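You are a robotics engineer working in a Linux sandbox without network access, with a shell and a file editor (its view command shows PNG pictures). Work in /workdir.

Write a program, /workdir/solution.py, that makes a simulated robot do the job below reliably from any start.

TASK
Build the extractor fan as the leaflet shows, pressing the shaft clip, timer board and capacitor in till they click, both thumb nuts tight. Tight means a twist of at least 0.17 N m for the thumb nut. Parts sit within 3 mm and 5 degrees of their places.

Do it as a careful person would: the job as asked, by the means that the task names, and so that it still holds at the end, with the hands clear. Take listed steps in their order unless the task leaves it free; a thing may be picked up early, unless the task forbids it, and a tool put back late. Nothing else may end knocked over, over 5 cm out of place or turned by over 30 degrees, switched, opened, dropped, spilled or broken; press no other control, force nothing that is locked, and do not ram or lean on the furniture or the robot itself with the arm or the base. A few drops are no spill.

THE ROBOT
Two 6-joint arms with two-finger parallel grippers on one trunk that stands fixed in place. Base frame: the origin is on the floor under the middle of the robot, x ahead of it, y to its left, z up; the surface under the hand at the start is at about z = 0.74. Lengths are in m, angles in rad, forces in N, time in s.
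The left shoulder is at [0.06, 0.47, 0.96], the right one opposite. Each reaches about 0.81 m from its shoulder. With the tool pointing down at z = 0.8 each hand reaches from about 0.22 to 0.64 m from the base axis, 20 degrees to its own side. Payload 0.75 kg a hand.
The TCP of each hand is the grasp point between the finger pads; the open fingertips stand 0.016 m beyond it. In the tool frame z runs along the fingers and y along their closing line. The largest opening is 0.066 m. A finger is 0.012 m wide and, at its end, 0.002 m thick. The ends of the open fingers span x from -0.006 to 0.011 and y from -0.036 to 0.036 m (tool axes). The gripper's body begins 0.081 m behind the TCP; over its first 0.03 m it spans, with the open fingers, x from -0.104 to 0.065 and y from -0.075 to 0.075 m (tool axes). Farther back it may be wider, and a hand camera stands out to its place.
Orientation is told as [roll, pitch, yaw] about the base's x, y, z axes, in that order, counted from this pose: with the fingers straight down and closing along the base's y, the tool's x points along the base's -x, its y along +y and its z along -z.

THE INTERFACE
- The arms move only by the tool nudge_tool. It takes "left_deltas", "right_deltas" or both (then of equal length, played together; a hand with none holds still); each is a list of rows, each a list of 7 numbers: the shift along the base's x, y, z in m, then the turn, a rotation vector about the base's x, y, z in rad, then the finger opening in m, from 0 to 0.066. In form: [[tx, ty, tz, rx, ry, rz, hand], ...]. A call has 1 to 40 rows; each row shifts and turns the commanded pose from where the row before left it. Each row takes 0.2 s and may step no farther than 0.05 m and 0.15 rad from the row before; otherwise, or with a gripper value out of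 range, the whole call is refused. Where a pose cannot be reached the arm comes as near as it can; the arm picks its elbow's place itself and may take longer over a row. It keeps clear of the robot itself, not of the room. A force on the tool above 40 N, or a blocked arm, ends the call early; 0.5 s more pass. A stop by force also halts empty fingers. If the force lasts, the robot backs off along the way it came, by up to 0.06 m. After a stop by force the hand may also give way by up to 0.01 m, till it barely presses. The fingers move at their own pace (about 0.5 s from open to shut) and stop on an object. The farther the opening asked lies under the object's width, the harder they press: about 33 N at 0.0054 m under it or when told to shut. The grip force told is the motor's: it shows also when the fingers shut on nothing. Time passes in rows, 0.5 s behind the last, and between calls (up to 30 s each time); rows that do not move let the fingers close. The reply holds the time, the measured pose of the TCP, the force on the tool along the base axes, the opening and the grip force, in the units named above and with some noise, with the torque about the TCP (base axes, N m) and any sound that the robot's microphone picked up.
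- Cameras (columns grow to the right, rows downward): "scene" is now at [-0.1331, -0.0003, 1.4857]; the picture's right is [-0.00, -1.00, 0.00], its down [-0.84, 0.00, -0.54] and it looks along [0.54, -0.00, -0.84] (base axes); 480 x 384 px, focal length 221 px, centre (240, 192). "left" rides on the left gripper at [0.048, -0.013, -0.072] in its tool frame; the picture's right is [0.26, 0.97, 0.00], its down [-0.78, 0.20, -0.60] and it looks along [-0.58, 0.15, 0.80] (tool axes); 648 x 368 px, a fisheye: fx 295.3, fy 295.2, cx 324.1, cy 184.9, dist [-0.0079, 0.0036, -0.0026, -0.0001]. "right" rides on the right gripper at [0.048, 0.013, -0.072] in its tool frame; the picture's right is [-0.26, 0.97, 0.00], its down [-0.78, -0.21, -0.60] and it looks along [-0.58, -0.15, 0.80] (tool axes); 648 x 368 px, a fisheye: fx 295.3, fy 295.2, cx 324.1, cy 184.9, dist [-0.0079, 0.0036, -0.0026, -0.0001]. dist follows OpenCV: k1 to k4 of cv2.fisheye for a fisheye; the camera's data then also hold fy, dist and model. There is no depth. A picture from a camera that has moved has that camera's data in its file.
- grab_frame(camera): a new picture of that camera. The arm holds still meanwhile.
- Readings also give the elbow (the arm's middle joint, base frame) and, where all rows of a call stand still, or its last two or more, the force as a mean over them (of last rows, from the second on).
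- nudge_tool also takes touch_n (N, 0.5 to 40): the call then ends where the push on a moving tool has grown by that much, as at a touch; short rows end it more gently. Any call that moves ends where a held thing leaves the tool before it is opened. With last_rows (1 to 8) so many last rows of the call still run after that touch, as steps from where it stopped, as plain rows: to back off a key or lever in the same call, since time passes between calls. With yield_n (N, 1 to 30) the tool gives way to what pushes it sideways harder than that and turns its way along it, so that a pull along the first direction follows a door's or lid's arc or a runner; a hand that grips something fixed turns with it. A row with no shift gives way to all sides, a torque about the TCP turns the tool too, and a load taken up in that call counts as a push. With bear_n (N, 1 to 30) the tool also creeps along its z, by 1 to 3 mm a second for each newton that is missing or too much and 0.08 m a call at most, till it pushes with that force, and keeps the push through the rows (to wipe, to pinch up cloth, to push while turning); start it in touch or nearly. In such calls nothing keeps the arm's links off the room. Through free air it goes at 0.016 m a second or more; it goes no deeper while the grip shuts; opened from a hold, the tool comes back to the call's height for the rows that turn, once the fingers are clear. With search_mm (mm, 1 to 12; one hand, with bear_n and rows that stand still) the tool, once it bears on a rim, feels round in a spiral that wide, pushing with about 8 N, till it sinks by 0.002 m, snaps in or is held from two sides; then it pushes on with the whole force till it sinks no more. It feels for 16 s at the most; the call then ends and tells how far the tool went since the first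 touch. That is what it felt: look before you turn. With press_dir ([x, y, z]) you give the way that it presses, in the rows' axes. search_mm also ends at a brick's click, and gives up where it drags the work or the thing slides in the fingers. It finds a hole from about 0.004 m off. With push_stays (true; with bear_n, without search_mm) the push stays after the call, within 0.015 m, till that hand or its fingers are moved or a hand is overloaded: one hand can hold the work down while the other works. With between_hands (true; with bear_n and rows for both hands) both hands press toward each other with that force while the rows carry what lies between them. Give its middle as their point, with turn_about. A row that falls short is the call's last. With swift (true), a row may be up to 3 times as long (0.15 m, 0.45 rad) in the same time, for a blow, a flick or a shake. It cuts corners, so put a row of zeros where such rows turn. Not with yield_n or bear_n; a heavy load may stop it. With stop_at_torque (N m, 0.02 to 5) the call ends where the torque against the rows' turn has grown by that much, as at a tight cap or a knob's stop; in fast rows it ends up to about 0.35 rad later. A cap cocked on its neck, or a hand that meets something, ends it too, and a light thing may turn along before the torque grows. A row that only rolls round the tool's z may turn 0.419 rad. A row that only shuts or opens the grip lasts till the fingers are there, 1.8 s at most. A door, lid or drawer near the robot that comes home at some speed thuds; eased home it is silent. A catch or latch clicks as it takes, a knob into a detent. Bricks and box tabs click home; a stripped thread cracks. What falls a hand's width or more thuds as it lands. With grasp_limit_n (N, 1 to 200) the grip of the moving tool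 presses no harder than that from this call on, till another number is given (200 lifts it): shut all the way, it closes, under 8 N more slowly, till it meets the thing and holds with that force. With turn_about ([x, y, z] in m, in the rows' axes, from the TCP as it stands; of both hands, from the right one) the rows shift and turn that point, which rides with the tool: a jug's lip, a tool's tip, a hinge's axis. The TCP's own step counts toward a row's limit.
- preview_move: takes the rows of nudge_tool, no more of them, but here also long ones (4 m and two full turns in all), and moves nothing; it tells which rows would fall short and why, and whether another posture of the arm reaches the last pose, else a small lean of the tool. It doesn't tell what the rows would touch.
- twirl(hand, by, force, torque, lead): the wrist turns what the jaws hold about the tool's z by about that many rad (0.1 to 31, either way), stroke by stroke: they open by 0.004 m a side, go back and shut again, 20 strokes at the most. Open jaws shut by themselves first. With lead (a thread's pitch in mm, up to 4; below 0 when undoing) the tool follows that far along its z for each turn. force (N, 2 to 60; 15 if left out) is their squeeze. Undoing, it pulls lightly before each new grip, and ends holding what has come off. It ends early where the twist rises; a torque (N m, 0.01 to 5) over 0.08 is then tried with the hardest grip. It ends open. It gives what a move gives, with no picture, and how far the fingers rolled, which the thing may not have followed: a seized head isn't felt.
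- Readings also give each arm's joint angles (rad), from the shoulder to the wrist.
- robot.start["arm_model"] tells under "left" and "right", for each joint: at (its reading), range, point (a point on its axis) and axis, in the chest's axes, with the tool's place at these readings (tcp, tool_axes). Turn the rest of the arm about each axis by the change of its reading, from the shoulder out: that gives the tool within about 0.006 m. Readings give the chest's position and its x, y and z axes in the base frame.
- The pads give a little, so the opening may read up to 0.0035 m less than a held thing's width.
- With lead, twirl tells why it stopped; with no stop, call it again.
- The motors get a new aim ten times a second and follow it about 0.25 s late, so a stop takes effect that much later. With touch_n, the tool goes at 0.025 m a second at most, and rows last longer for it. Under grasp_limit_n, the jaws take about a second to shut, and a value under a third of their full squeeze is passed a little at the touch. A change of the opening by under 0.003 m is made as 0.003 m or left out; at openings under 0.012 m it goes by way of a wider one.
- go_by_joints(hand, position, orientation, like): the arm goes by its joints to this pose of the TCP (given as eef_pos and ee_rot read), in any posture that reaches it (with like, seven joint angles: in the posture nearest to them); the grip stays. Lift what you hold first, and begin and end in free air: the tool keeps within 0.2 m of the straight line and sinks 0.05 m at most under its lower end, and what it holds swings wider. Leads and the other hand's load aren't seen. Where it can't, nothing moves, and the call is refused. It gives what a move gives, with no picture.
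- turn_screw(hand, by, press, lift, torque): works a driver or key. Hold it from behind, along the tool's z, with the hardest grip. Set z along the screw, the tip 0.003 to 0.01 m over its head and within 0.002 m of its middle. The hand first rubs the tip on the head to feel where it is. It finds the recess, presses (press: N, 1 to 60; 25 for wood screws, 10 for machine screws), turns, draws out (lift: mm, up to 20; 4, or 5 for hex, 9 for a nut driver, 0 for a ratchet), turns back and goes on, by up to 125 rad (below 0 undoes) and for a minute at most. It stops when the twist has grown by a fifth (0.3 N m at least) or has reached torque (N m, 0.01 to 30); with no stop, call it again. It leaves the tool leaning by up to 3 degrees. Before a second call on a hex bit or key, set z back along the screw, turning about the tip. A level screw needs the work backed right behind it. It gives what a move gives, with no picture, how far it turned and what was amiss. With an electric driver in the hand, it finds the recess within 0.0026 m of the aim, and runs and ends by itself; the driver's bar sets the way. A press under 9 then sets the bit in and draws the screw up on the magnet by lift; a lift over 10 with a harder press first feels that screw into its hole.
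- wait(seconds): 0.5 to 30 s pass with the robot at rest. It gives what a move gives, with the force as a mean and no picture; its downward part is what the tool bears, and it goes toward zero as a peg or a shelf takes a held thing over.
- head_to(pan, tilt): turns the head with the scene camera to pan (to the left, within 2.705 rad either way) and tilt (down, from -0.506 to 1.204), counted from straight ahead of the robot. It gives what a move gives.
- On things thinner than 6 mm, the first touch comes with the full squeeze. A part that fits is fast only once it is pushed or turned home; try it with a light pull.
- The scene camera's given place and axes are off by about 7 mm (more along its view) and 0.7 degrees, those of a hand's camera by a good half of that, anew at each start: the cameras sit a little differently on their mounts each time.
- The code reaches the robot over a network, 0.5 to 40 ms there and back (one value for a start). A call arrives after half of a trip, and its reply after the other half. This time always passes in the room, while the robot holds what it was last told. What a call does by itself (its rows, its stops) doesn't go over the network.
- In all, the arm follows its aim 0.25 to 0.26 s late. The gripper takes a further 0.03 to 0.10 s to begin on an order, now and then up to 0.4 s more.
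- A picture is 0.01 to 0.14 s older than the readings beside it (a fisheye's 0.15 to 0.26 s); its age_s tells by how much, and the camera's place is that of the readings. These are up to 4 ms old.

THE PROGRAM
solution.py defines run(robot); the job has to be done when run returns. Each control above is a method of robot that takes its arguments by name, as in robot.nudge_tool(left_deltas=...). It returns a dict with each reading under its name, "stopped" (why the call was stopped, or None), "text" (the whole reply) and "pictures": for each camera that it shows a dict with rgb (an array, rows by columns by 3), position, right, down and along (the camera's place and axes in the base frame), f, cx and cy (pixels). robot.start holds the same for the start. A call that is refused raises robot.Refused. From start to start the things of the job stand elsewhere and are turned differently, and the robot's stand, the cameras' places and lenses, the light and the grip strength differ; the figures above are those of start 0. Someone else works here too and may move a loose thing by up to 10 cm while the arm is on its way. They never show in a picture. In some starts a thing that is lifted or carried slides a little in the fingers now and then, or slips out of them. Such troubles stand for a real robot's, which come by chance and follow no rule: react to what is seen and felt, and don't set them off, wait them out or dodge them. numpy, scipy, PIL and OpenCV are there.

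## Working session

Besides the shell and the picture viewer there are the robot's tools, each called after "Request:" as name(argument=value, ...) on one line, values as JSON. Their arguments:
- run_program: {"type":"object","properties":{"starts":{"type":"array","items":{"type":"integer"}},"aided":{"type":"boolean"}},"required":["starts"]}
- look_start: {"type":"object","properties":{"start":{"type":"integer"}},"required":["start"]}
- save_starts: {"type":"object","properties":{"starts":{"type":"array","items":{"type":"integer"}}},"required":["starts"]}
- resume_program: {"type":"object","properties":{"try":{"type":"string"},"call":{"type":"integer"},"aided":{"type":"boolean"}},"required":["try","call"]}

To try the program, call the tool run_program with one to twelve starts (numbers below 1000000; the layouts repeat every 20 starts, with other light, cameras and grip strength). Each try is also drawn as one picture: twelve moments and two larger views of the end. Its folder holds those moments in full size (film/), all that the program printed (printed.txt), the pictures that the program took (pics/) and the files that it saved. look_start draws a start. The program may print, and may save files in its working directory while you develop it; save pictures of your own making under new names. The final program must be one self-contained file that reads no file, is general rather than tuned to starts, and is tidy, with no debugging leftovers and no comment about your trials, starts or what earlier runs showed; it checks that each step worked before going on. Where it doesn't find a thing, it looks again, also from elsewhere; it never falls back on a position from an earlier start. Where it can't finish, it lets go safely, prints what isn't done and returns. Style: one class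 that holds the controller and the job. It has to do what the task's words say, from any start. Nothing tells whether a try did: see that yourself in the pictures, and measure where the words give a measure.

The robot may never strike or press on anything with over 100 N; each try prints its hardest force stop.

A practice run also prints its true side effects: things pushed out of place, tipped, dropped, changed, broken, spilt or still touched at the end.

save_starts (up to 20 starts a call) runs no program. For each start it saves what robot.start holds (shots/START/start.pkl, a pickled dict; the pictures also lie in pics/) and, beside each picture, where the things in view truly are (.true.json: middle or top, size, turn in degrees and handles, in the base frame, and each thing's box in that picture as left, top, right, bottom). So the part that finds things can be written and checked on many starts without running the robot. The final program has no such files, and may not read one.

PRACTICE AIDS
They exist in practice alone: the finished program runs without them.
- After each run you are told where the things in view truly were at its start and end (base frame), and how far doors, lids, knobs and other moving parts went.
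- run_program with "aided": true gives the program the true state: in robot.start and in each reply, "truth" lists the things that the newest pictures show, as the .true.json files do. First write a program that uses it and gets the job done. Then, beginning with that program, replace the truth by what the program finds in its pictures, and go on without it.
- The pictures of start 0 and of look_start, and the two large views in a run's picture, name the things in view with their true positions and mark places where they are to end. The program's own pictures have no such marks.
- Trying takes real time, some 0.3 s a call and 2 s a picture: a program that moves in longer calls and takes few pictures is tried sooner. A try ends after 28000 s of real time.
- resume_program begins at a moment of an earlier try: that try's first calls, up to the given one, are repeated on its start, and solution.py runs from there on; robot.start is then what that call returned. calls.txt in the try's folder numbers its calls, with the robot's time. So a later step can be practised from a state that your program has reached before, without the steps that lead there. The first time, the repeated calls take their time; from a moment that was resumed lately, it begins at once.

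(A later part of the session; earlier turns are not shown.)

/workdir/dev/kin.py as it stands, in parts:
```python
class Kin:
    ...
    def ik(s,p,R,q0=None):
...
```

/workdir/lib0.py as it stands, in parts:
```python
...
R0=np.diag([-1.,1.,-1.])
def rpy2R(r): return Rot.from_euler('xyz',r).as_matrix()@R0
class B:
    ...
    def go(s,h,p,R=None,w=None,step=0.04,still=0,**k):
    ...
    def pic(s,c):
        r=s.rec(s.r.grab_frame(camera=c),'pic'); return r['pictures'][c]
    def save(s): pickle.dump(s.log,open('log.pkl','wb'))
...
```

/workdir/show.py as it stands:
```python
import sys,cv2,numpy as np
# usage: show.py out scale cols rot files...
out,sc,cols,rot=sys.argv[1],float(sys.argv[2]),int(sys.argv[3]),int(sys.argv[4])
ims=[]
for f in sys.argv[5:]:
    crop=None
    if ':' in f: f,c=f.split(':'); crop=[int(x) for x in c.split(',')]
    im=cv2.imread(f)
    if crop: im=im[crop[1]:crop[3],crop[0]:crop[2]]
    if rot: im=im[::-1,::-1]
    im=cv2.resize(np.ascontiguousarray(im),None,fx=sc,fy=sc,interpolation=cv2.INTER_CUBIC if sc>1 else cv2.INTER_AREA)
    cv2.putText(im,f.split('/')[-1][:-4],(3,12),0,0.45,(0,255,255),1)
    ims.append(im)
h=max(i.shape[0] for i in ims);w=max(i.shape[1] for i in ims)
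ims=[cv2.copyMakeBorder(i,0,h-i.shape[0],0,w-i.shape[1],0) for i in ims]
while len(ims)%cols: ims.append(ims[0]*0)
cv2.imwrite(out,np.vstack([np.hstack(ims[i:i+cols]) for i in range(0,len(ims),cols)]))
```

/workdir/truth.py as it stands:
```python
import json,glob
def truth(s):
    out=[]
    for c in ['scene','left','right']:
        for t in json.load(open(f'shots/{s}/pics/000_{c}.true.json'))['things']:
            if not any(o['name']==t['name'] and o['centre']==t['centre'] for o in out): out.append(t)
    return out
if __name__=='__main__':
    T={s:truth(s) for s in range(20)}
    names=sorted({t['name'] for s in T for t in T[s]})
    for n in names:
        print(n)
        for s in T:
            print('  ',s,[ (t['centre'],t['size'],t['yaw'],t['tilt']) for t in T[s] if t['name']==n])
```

View /workdir/pics/a.png

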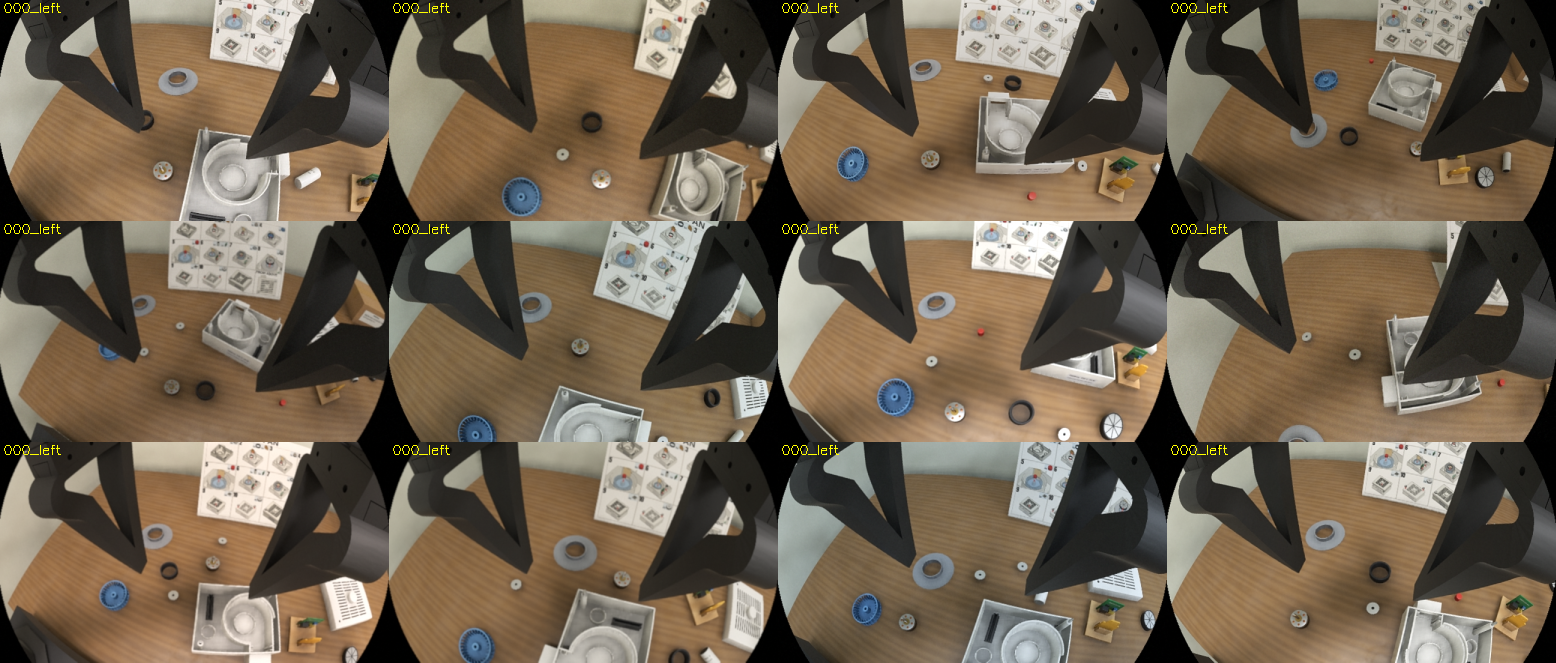

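```bash
cd /workdir; cat >> dev/kin.py <<'E'
def toolR(az,tilt,spin=0.0):
    """tool leaning outward by tilt toward azimuth az; yaw = az+spin"""
    return Rot.from_euler('z',az).as_matrix()@Rot.from_euler('y',-tilt).as_matrix()@Rot.from_euler('z',spin).as_matrix()@R0
def azim(h,p): return np.arctan2(p[1]-(0.47 if h=='left' else -0.47),p[0]-0.06)
E
cat dev/base0.py dev/kin.py > lib0.py; cp lib0.py solution.py; cat >> solution.py <<'E'
def run(robot):
    b=B(robot); K={h:Kin(robot.start,h) for h in('left','right')}
    b.go('right',[0.33,-0.4,1.05],rpy2R([0,0,0]))
    b.go('left',[0.55,0.25,0.98],rpy2R([0,-0.85,0]),still=2)
    b.pic('left')
    T={t['name']:t for t in b.last['truth']}
    L=T['leaflet']; print(L)
    a=np.radians(L['yaw']+90); fw=np.array([np.cos(a),np.sin(a),0]); lf=np.array([-np.sin(a),np.cos(a),0])
    c=np.array(L['centre'])-fw*0.0965; c[2]=0.74
    tl=0.47
    n=-fw*np.cos(tl)+np.array([0,0,np.sin(tl)]); up=fw*np.sin(tl)+np.array([0,0,np.cos(tl)])
    for k,v in enumerate((0.235,0.15,0.07)):
        for y in (0.155,0.052,-0.052,-0.155)[::(1,-1,1)[k]]:
            ok=False
            for d in np.arange(0.04,0.2,0.01):
                p=c+lf*y+up*v+n*d
                for tilt in ((1.0,1.2,1.4) if k<2 else (1.0,1.1)):
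                    R=toolR(azim('left',p)*0.8,tilt)
                    q,e=K['left'].ik(p,R)
                    if e<1e-3 and q[2]>0.3: ok=True;break
                if ok:break
            if not ok: continue
            print(d,tilt)
            b.go('left',p,R,still=2)
            b.pic('left')
    b.go('left',[0.5,0.2,1.0],rpy2R([0,0,0]))
    H=np.array(T['fan housing']['centre'])
    for yaw in (0,-1.2,-2.4,-1.57,0.8,1.57,2.3):
        f=np.array([np.cos(yaw),np.sin(yaw),0])
        b.go('left',H*[1,1,0]+[0,0,0.88]-f*0.0,toolR(yaw,0),still=2); b.pic('left')
        b.go('left',H*[1,1,0]+[0,0,0.85]+f*0.03,toolR(yaw,0),still=2); b.pic('left')
        b.go('left',H*[1,1,0]+[0,0,0.88]-f*0.0,toolR(yaw,0))
    b.go('left',[0.4,0.3,0.95],rpy2R([0,0,0]))
    for nm in ('fan motor','thumb nut','rubber motor mount','grey inlet ring','red shaft clip'):
        p=np.array(T[nm]['centre']); az=azim('left',p)
        for tilt,dz in ((0,0.04),(0.6,0.035)):
            if nm=='red shaft clip': dz+=0.02
            pp=p+[0,0,dz+T[nm]['size'][2]/2]
            if K['left'].ik(pp,toolR(az,tilt))[1]>1e-3: continue
            b.go('left',pp*[1,1,0]+[0,0,0.92],toolR(az,tilt))
            b.go('left',pp,still=2); b.pic('left')
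            b.go('left',pp*[1,1,0]+[0,0,0.92])
    b.go('left',[0.35,0.4,1.0],rpy2R([0,0,0]))
    for nm in ('small slotted holder','capacitor','round lint filter','grille cover'):
        p=np.array(T[nm]['centre']); az=azim('right',p)
        for tilt,dz,da in ((0.15,0.04,0),(0.6,0.04,0),(0.6,0.04,-0.8),(0.8,0.04,0.6),(0.8,0.04,0)):
            if 'holder' in nm: dz+=0.035
            pp=p+[0,0,dz+0.015]
            if K['right'].ik(pp,toolR(az+da,tilt))[1]>1e-3: continue
            if K['right'].ik(pp*[1,1,0]+[0,0,0.9],toolR(az+da,tilt))[1]>1e-3: continue
            b.go('right',pp*[1,1,0]+[0,0,0.9],toolR(az+da,tilt))
            b.go('right',pp,still=2); b.pic('right')
            b.go('right',pp*[1,1,0]+[0,0,0.9])
    b.save()
E
```

```text
(no output)
```

Request:
run_program(starts=[19], aided=true)

```text
start 19: the program ran to its end; ended at 183 s after 165 calls; force stops 0; side effects: none; picture: runs/004_start19/film.png
truly, at the start (base frame, m): fan housing middle [0.372, 0.162, 0.782], turned -90.0 degrees; draught flap middle [0.444, -0.008, 0.781], turned -112.0 degrees; rubber motor mount middle [0.512, 0.319, 0.748], turned -121.0 degrees; fan motor middle [0.361, 0.44, 0.763], turned 145.0 degrees; blue impeller middle [0.647, 0.681, 0.75], turned -175.0 degrees; grey inlet ring middle [0.586, 0.484, 0.747], turned -3.0 degrees; round lint filter middle [0.599, -0.28, 0.747], turned 102.0 degrees; grille cover middle [0.696, -0.102, 0.76], turned -84.0 degrees; red shaft clip middle [0.496, 0.135, 0.746], turned -77.0 degrees; timer board middle [0.483, -0.024, 0.779], turned 158.0 degrees; capacitor middle [0.342, -0.109, 0.752], turned 19.0 degrees; thumb nut middle [0.428, 0.313, 0.747], turned -152.0 degrees; small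 slotted holder middle [0.466, -0.017, 0.756], turned -112.0 degrees
truly, at the end (base frame, m): fan housing middle [0.372, 0.162, 0.782], turned -90.0 degrees; draught flap middle [0.444, -0.008, 0.781], turned -112.0 degrees; rubber motor mount middle [0.512, 0.319, 0.748], turned -121.0 degrees; fan motor middle [0.361, 0.44, 0.763], turned 145.0 degrees; blue impeller middle [0.647, 0.681, 0.75], turned -175.0 degrees; grey inlet ring middle [0.586, 0.484, 0.747], turned -3.0 degrees; round lint filter middle [0.599, -0.28, 0.747], turned 102.0 degrees; grille cover middle [0.696, -0.102, 0.76], turned -84.0 degrees; red shaft clip middle [0.496, 0.135, 0.746], turned -77.0 degrees; timer board middle [0.483, -0.024, 0.779], turned 158.0 degrees; capacitor middle [0.342, -0.109, 0.752], turned 19.0 degrees; thumb nut middle [0.592, 0.133, 0.747], turned -107.0 degrees; small slotted holder middle [0.466, -0.017, 0.756], turned -112.0 degrees; empty fan carton middle [0.888, -0.37, 0.795], turned -96.0 degrees; leaflet middle [0.864, 0.227, 0.873], turned -91.0 degrees; oak table power points switch middle [1.036, -0.205, 1.107], turned to -7.0 degrees (shut -7.0, open 7.0)
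truly, parts that move: oak table power points switch turns from -7 (shut) to 7 (open) degrees: -7 at the start, -7 to -7 on the way, -7 at the end; second oak table power points switch turns from -7 (shut) to 7 (open) degrees: 7 at the start, 7 to 7 on the way, 7 at the end
9  0.9  ] err [-5.2 -2.3  2.7] [-0.4476  1.7226  0.535 ] F [-1.7, -1.4, -0.2] None []
go right [ 0.342 -0.109  0.807] err [-2.1  1.2  9. ] [0.2418 1.103  1.1727] F [0.5, 0.6, 1.5] None []
go right [ 0.342 -0.109  0.9  ] err [-5.5 -2.6 -6.2] [-0.9732  2.3377  0.9246] F [-0.3, 0.6, -1.6] None []
go right [ 0.342 -0.109  0.9  ] err [ 1.9 -2.  -0.5] [0.2008 1.2729 0.6493] F [1.8, 1.8, -1.2] None []
go right [ 0.342 -0.109  0.807] err [ 2.1 -2.  92.6] [0.1654 1.0437 0.5031] F [1.1, 1.8, -0.7] None []
go right [ 0.342 -0.109  0.9  ] err [ 2.  -2.1 -0.1] [0.0625 0.9179 0.7977] F [2.1, 2.1, -1.2] None []
go right [ 0.599 -0.28   0.9  ] err [-5.5 -1.4 -1.4] [0.9682 0.8305 0.467 ] F [-3.9, -1.7, -1.1] None []
go right [ 0.599 -0.28   0.802] err [-2.  -0.6  5.6] [1.11   0.0876 0.1709] F [0.5, 0.1, 1.3] None []
go right [ 0.599 -0.28   0.9  ] err [ -6.   -1.7 -16.5] [0.4524 2.2889 0.4509] F [0.5, 0.1, -1.0] None []
go right [ 0.599 -0.28   0.9  ] err [-2.8  1.2 -8.7] [0.641  1.9243 0.6002] F [3.1, 0.2, -1.1] None []
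go right [ 0.599 -0.28   0.802] err [-2.5  1.3  4.8] [1.0965 0.4467 0.7564] F [1.4, 0.8, 0.3] None []
go right [ 0.599 -0.28   0.9  ] err [ -6.3  -0.2 -15. ] [0.2531 2.2805 1.1252] F [-0.2, 0.2, -0.4] None []
go right [ 0.599 -0.28   0.9  ] err [-3.7 -3.7 -1.5] [0.0227 0.3713 0.8256] F [-2.6, -2.4, -1.0] None []
go right [ 0.599 -0.28   0.802] err [ 0.  -2.4  5.2] [ 0.2287 -0.4963  0.5844] F [0.2, 0.1, 0.9] None []
go right [ 0.599 -0.28   0.9  ] err [ -4.8  -5.4 -15.2] [-0.6941  1.2918  0.2941] F [-0.1, -1.4, -1.8] None []
go right [ 0.599 -0.28   0.9  ] err [-5.4  0.2 -1.1] [0.7922 2.0133 0.872 ] F [-2.9, -0.4, 0.2] None []
go right [ 0.599 -0.28   0.802] err [-1.5  1.3  4.9] [0.9348 0.697  1.2743] F [0.3, 0.9, 0.6] None []
go right [ 0.599 -0.28   0.9  ] err [ -6.3   0.5 -15.1] [0.5973 2.8859 1.0852] F [-0.7, -0.5, -1.5] None []
go right [ 0.599 -0.28   0.9  ] err [-1.3 -2.2 -8.3] [0.4024 1.6596 0.8247] F [2.7, 1.0, -0.8] None []
go right [ 0.599 -0.28   0.802] err [ 0.4 -2.3 34.1] [0.457  0.7646 0.0706] F [-0.9, -0.9, 0.7] None []
go right [ 0.599 -0.28   0.9  ] err [-3.6 -3.2 15.1] [-0.5269  2.6084  0.2525] F [-0.5, -0.7, -1.0] None []
go right [ 0.696 -0.102  0.9  ] err [ 1.6 -1.9 24.7] [-0.207   1.3344  0.0555] F [-3.5, -2.0, 0.7] None []
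go right [ 0.696 -0.102  0.815] err [ 1.4 -2.1 29.9] [-0.0216  0.846  -0.0813] F [1.4, -0.6, 0.4] None []
go right [ 0.696 -0.102  0.9  ] err [-0.1 -2.5  9.9] [-0.8778  2.3379  0.2564] F [-0.2, -0.6, -1.0] None []
```

```bash
cd /workdir; cd runs/004_start19; ls pics/*.png | xargs -n1 basename | tr '\n' ' '; python3 -c "
import pickle
L=pickle.load(open('log.pkl','rb'))
for i,(t,r,c) in enumerate(L):
    for l in r['text'].split('\n'):
        if not any(l.startswith(k) for k in ('t:','left_','right_','chest','head','left joints','right joints')) and t=='go': print(i,l)
"; cd ../..; python3 show.py pics/a.png 0.8 3 1 $(ls runs/004_start19/pics/*left.png | sed -n 3,14p)
```

```text
000_left.png 000_right.png 000_scene.png 003_left.png 006_left.png 008_left.png 010_left.png 013_left.png 015_left.png 017_left.png 020_left.png 022_left.png 024_left.png 026_left.png 029_left.png 031_left.png 035_left.png 037_left.png 041_left.png 043_left.png 047_left.png 049_left.png 052_left.png 055_left.png 059_left.png 061_left.png 064_left.png 067_left.png 070_left.png 072_left.png 079_left.png 084_left.png 089_left.png 093_left.png 098_left.png 103_left.png 108_left.png 113_left.png 117_left.png 123_right.png 128_right.png 132_right.png 137_right.png 142_right.png 146_right.png 151_right.png 155_right.png 160_right.png 164_right.png 169_right.png 173_right.png 178_right.png 182_right.png 187_right.png 191_right.png 3 left hand out of reach, approached as far as the arm can: row 8 (row 8: the arm is stretched; short by 0.007 m and 0.017 rad)
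138 right hand out of reach, approached as far as the arm can: row 1 (row 1: the arm can't take that pose from this posture; short by 0.027 m and 0.0 rad)
140 right hand out of reach, approached as far as the arm can: row 1 (row 1: the arm can't take that pose from this posture; short by 0.027 m and 0.0 rad)
158 right hand out of reach, approached as far as the arm can: row 3 (row 3: the arm can't take that pose from this posture; short by 0.029 m and 0.0 rad)
```

View /workdir/pics/a.png

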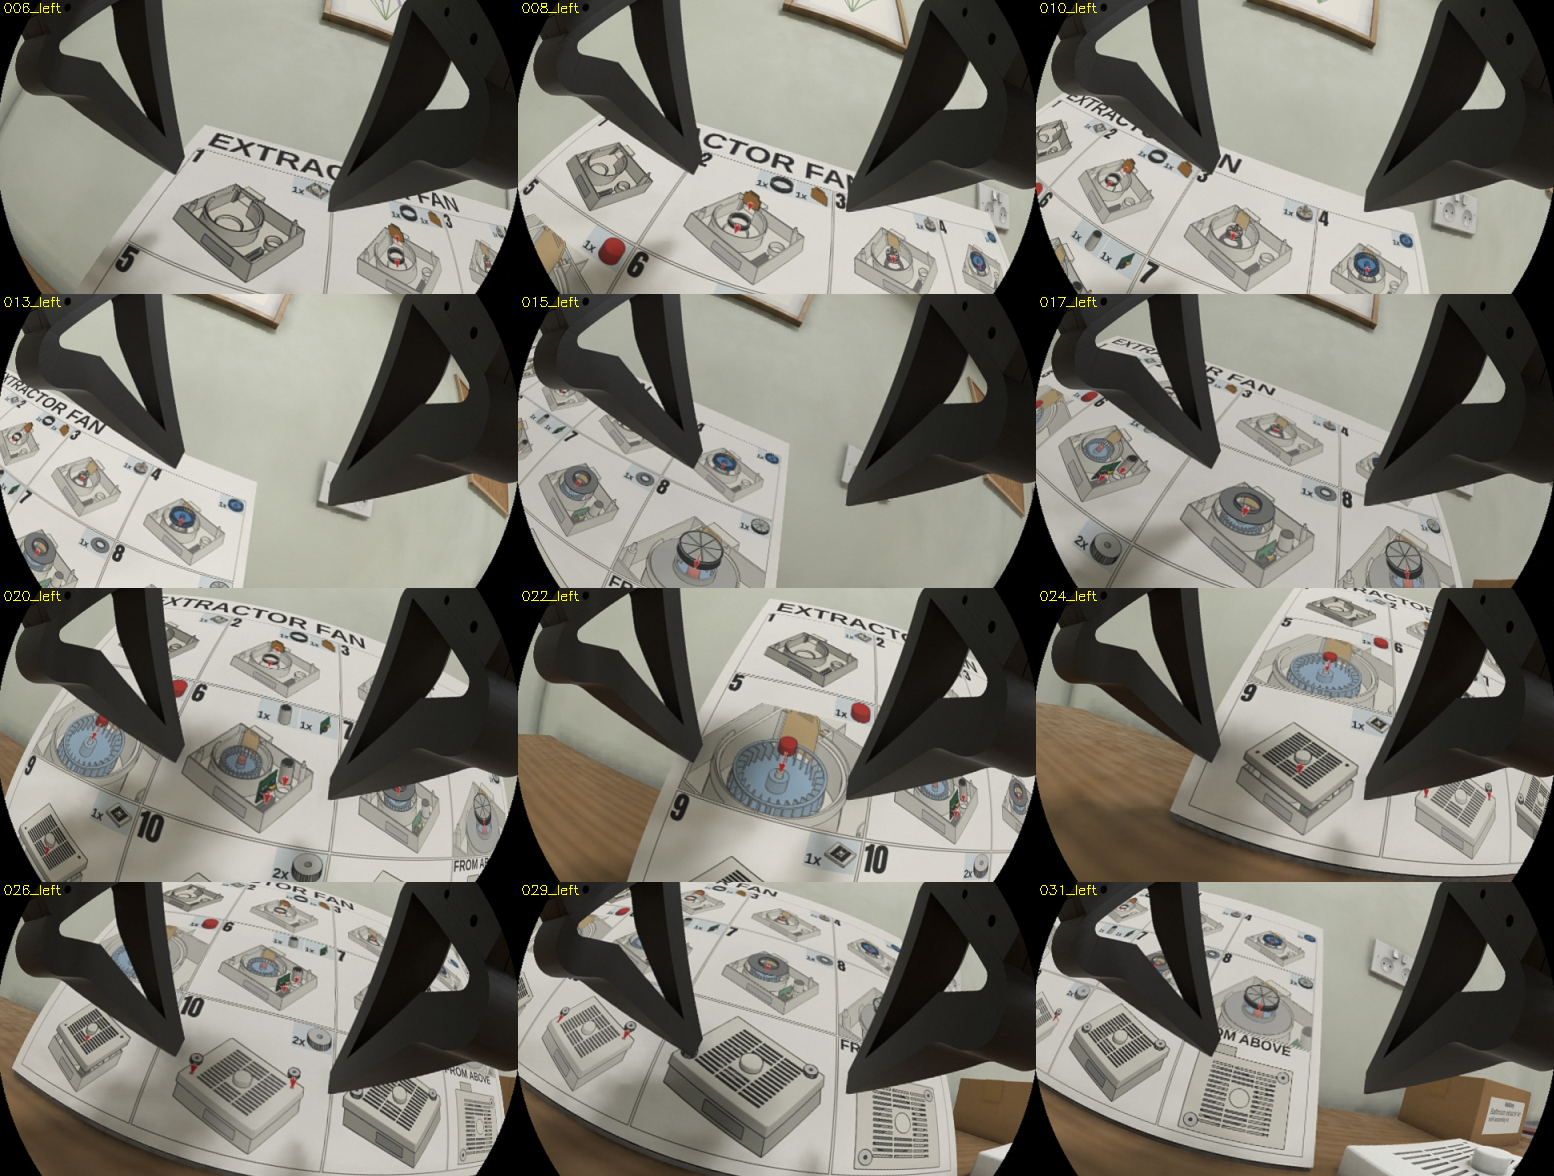

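```bash
cd /workdir; P=runs/004_start19/pics; python3 show.py pics/a.png 3.4 2 1 $P/008_left.png:240,0,470,170 $P/020_left.png:220,50,450,230 $P/022_left.png:210,60,440,240 $P/031_left.png:280,0,510,180; python3 show.py pics/b.png 1.2 2 1 $P/{035,037,041,043,059,061,064,067}_left.png
```

```text
(no output)
```

View /workdir/pics/a.png

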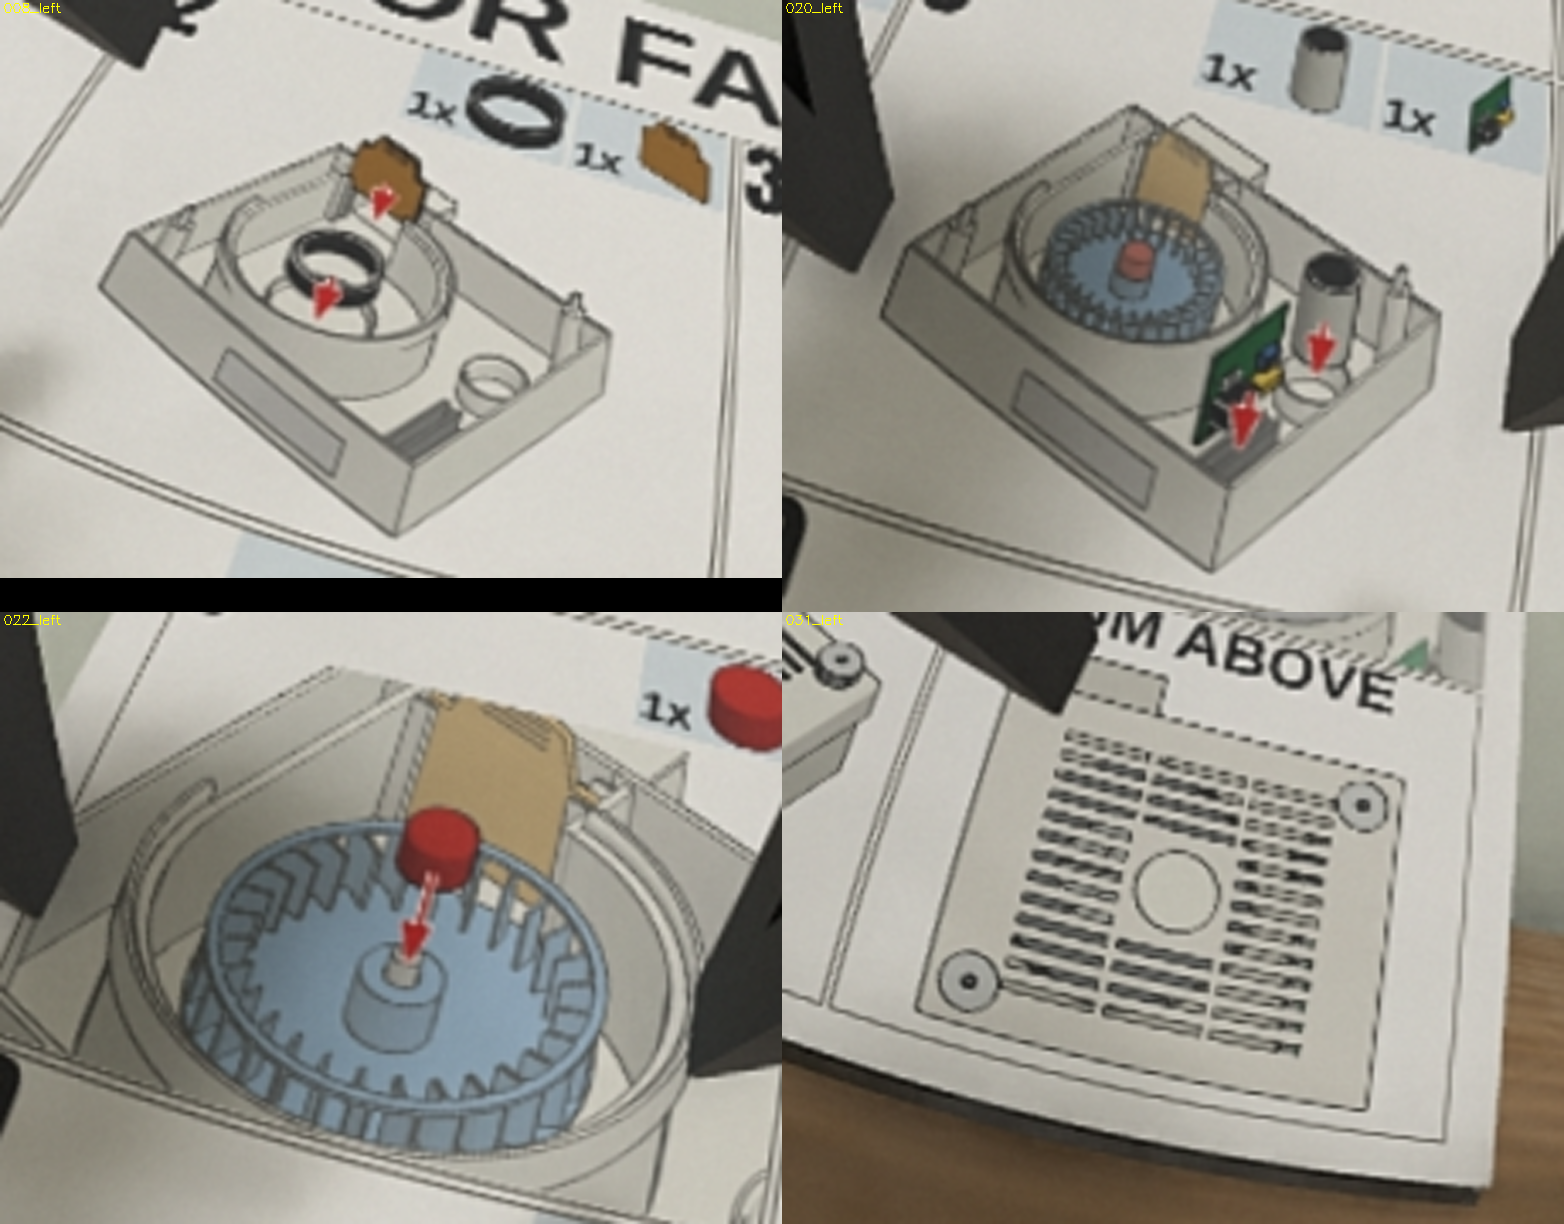

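View /workdir/pics/b.png

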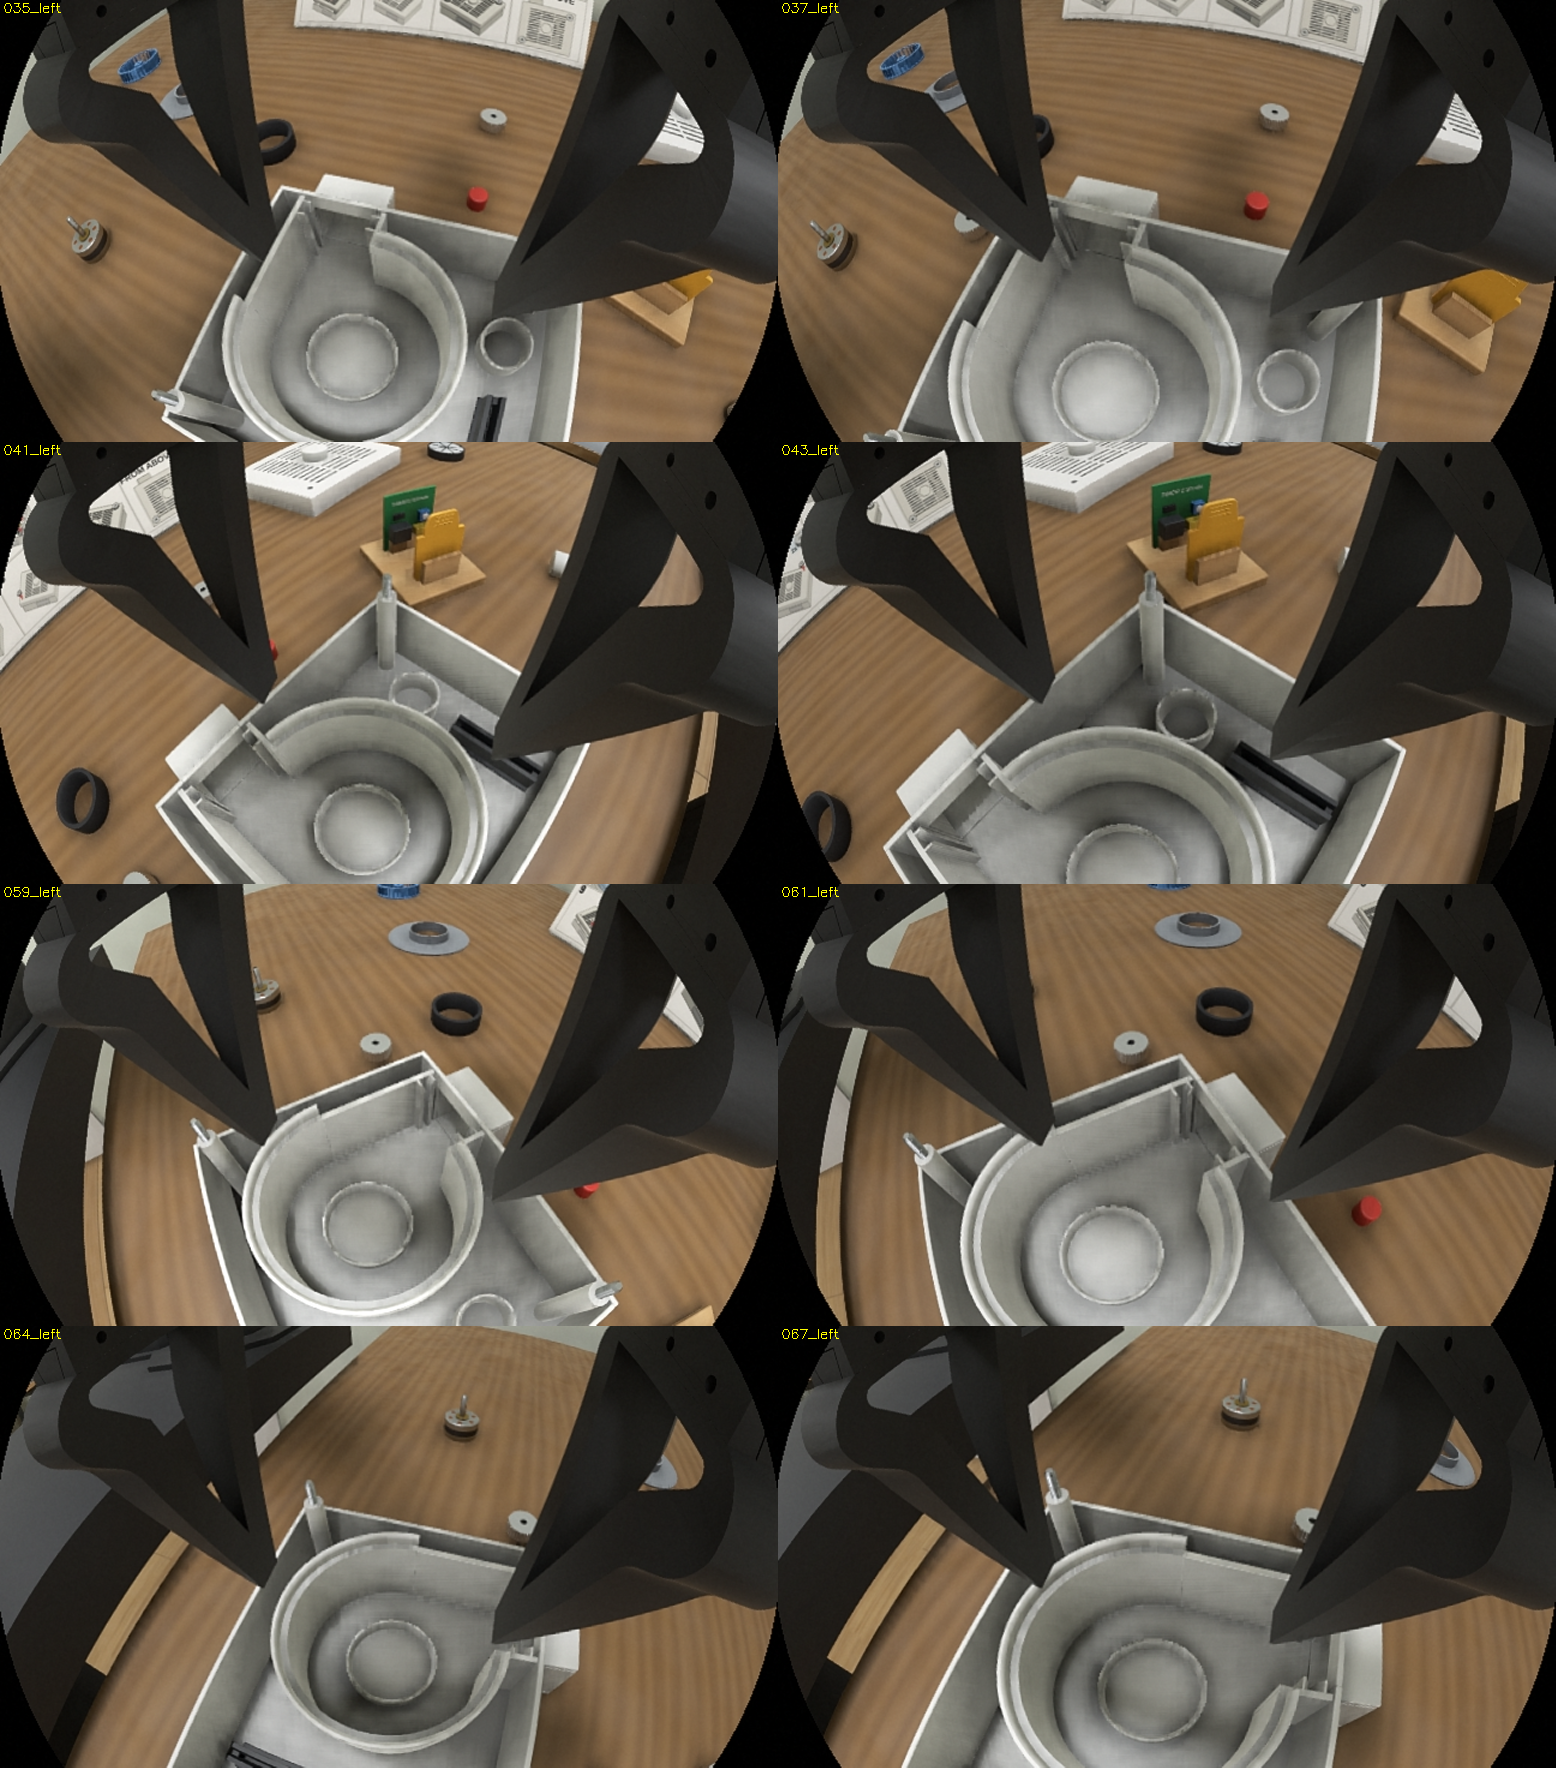

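```bash
cd /workdir; P=runs/004_start19/pics; python3 show.py pics/a.png 1.5 4 1 $(for i in 079 084 089 093 098 103 108 113; do echo $P/${i}_left.png:200,0,460,220; done) $(for i in 123 128 132 137 142 146 151 155 169 173 187 191; do echo $P/${i}_right.png:190,0,450,220; done)
```

```text
(no output)
```

View /workdir/pics/a.png

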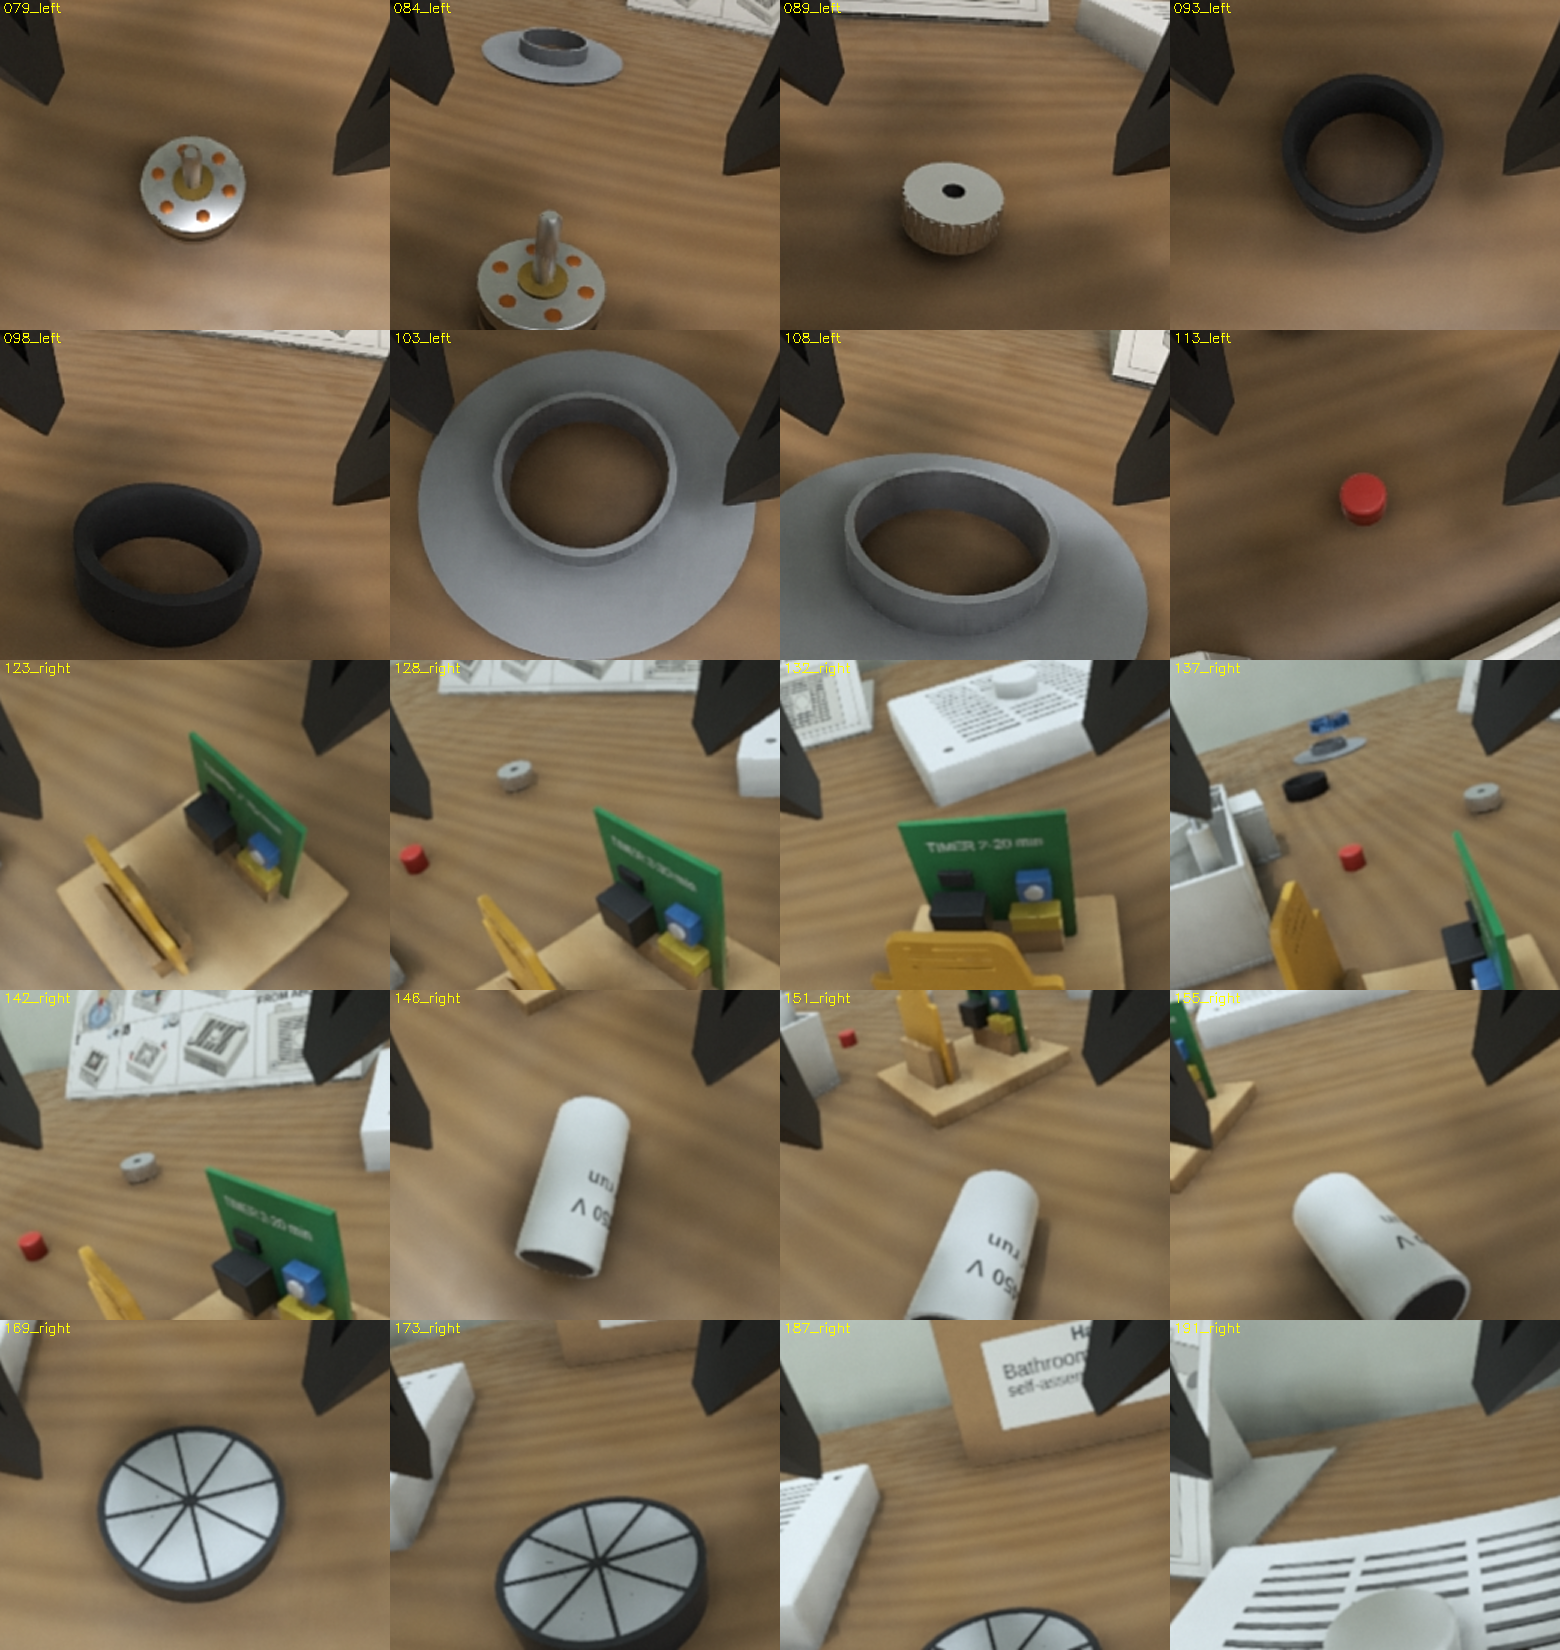

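```bash
cd /workdir
cat > vis0.py <<'E'
import numpy as np, cv2, pickle
from scipy.spatial.transform import Rotation as Rot
from scipy.optimize import least_squares
np.set_printoptions(precision=4,suppress=True,linewidth=200)
FX,FY,CX,CY=295.3,295.2,324.1,184.9; KD=[-0.0079,0.0036,-0.0026,-0.0001]
def rod(v): return cv2.Rodrigues(np.asarray(v,float))[0]
def projc(X):
    r=np.hypot(X[...,0],X[...,1])+1e-12; t=np.arctan2(r,X[...,2]); t2=t*t
    d=t*(1+t2*(KD[0]+t2*(KD[1]+t2*(KD[2]+t2*KD[3]))))/r
    return np.stack([FX*d*X[...,0]+CX,FY*d*X[...,1]+CY],-1)
def proj(cam,X): return projc((X-cam[1])@cam[0])
def rayc(uv):
    uv=np.asarray(uv,float); x=(uv[...,0]-CX)/FX;y=(uv[...,1]-CY)/FY; d=np.hypot(x,y)+1e-12; t=d.copy()
    for _ in range(6): t2=t*t; t=d/(1+t2*(KD[0]+t2*(KD[1]+t2*(KD[2]+t2*KD[3]))))
    return np.stack([np.sin(t)*x/d,np.sin(t)*y/d,np.cos(t)],-1)
def camof(p):
    R=np.array([p['right'],p['down'],p['along']]).T; U,_,V=np.linalg.svd(R); return U@V,np.array(p['position'])
def samp(g,uv):
    sh=uv.shape[:-1]; m=uv.reshape(-1,2).astype(np.float32); n=len(m); pad=(-n)%512
    m=np.vstack([m,np.zeros((pad,2),np.float32)]).reshape(-1,512,2)
    o=cv2.remap(g,m,None,cv2.INTER_LINEAR,borderMode=cv2.BORDER_REPLICATE)
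    return o.reshape((-1,)+g.shape[2:])[:n].reshape(sh+g.shape[2:])
def pics(run):
    L=pickle.load(open(run+'/log.pkl','rb')); out=[]; last=None
    for t,r,c in L:
        if 'left_eef_pos' in r: last=r
        for k,p in r['pictures'].items(): out.append((k,p,last,r.get('truth')))
    return out
def ortho(im,cam,z,box,res):
    x=np.arange(box[0],box[1],res);y=np.arange(box[3],box[2],-res)
    X=np.stack(list(np.meshgrid(x,y))+[np.full((len(y),len(x)),z)],-1)
    return cv2.remap(im,proj(cam,X).astype(np.float32),None,cv2.INTER_CUBIC)
E
cat > t1.py <<'E'
from vis0 import *
from scipy.optimize import minimize
P=pics('runs/004_start19')[13:27]
RH=rod([0,0,-np.pi/2]); tH=np.array([0.372-0.0115,0.162,0.74])
def rect(a,b,z,n=60):
    s=np.linspace(-1,1,n)
    return np.vstack([np.c_[s*a,0*s+k*b,0*s+z] for k in(-1,1)]+[np.c_[0*s+k*a,s*b,0*s+z] for k in(-1,1)])
X=rect(0.089,0.074,0.06)
cams=[];ims=[]
rng=np.random.default_rng(0)
for k,p,l,t in P:
    R,c=camof(p); R=RH.T@R; c=RH.T@(c-tH); tcp=RH.T@(np.array(l['left_eef_pos'])-tH)
    g=p['rgb'].min(2).astype(np.float32)
    th=cv2.morphologyEx(g,cv2.MORPH_TOPHAT,cv2.getStructuringElement(2,(11,11)))
    def cam(x): Q=rod(x[:3]*0.05); return Q@R,tcp+Q@(c-tcp)+x[3:]*0.005
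    def f(x,im):
        uv=proj(cam(x),X); ok=(uv[:,0]>0)&(uv[:,0]<647)&(uv[:,1]>0)&(uv[:,1]<367)
        return -(samp(im,uv)*ok).mean()+0.05*x@x
    b3=cv2.GaussianBlur(th,(0,0),3);b1=cv2.GaussianBlur(th,(0,0),1.)
    c0=rng.normal(size=(3000,6)); sc=[f(x,b3) for x in c0]
    res=[minimize(f,minimize(f,c0[i],args=(b3,),method='Powell').x,args=(b1,),method='Powell') for i in np.argsort(sc)[:6]]
    r=min(res,key=lambda r:r.fun); print(r.fun,np.degrees(r.x[:3]*.05),r.x[3:]*5)
    cams.append(cam(r.x)); ims.append(ortho(p['rgb'],cams[-1],0.06,(-0.11,0.11,-0.095,0.11),0.0006))
pickle.dump(cams,open('cams1.pkl','wb'))
cv2.imwrite('pics/a.png',np.vstack([np.hstack(ims[i:i+4]) for i in (0,4,8)])[:,:,::-1])
E
time python3 t1.py
```

```text
-44.66525032247272 [-0.9873  1.592   2.6319] [4.4708 4.2962 6.6593]
-34.19124600456492 [-0.2127  1.1469  2.3331] [3.7053 2.2995 6.759 ]
-48.15093007632072 [-1.4866 -0.5777  1.6054] [-0.0936  2.4978  8.0741]
-42.3579380678013 [-0.0356 -0.6837  1.7157] [ 0.1278 -0.7308  7.3706]
-57.97021183783684 [-0.2771 -0.1502  1.8654] [-0.7356 -1.539   7.6157]
-45.983463766704624 [-0.145  -0.2995  1.9354] [-0.9288 -2.2088  7.5607]
-39.62030006749849 [ 0.176  -0.2125  1.983 ] [ 0.6448 -1.6209  7.4204]
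-40.21982550961543 [ 0.0017 -0.3944  1.7543] [ 0.4553 -1.4402  7.5935]
-58.783602275554614 [-0.1956  0.4795  1.9627] [0.2809 2.6081 7.3163]
-43.658297136294024 [-0.2617  0.7742  2.0553] [1.032  3.1487 7.0577]
-42.319769459558565 [0.4223 0.941  1.6062] [0.7853 0.4971 7.7563]
-38.13553669218354 [-0.0682  0.7494  1.6136] [-0.2365  2.0497  7.3813]
-63.173769379748485 [-0.1088  0.3395  1.709 ] [-1.2202  0.1117  7.3697]
-57.84615170798378 [-0.3127  0.2745  1.8553] [-1.9079  1.0088  7.1811]
real	0m11.033s
user	0m10.507s
sys	0m0.292s
```

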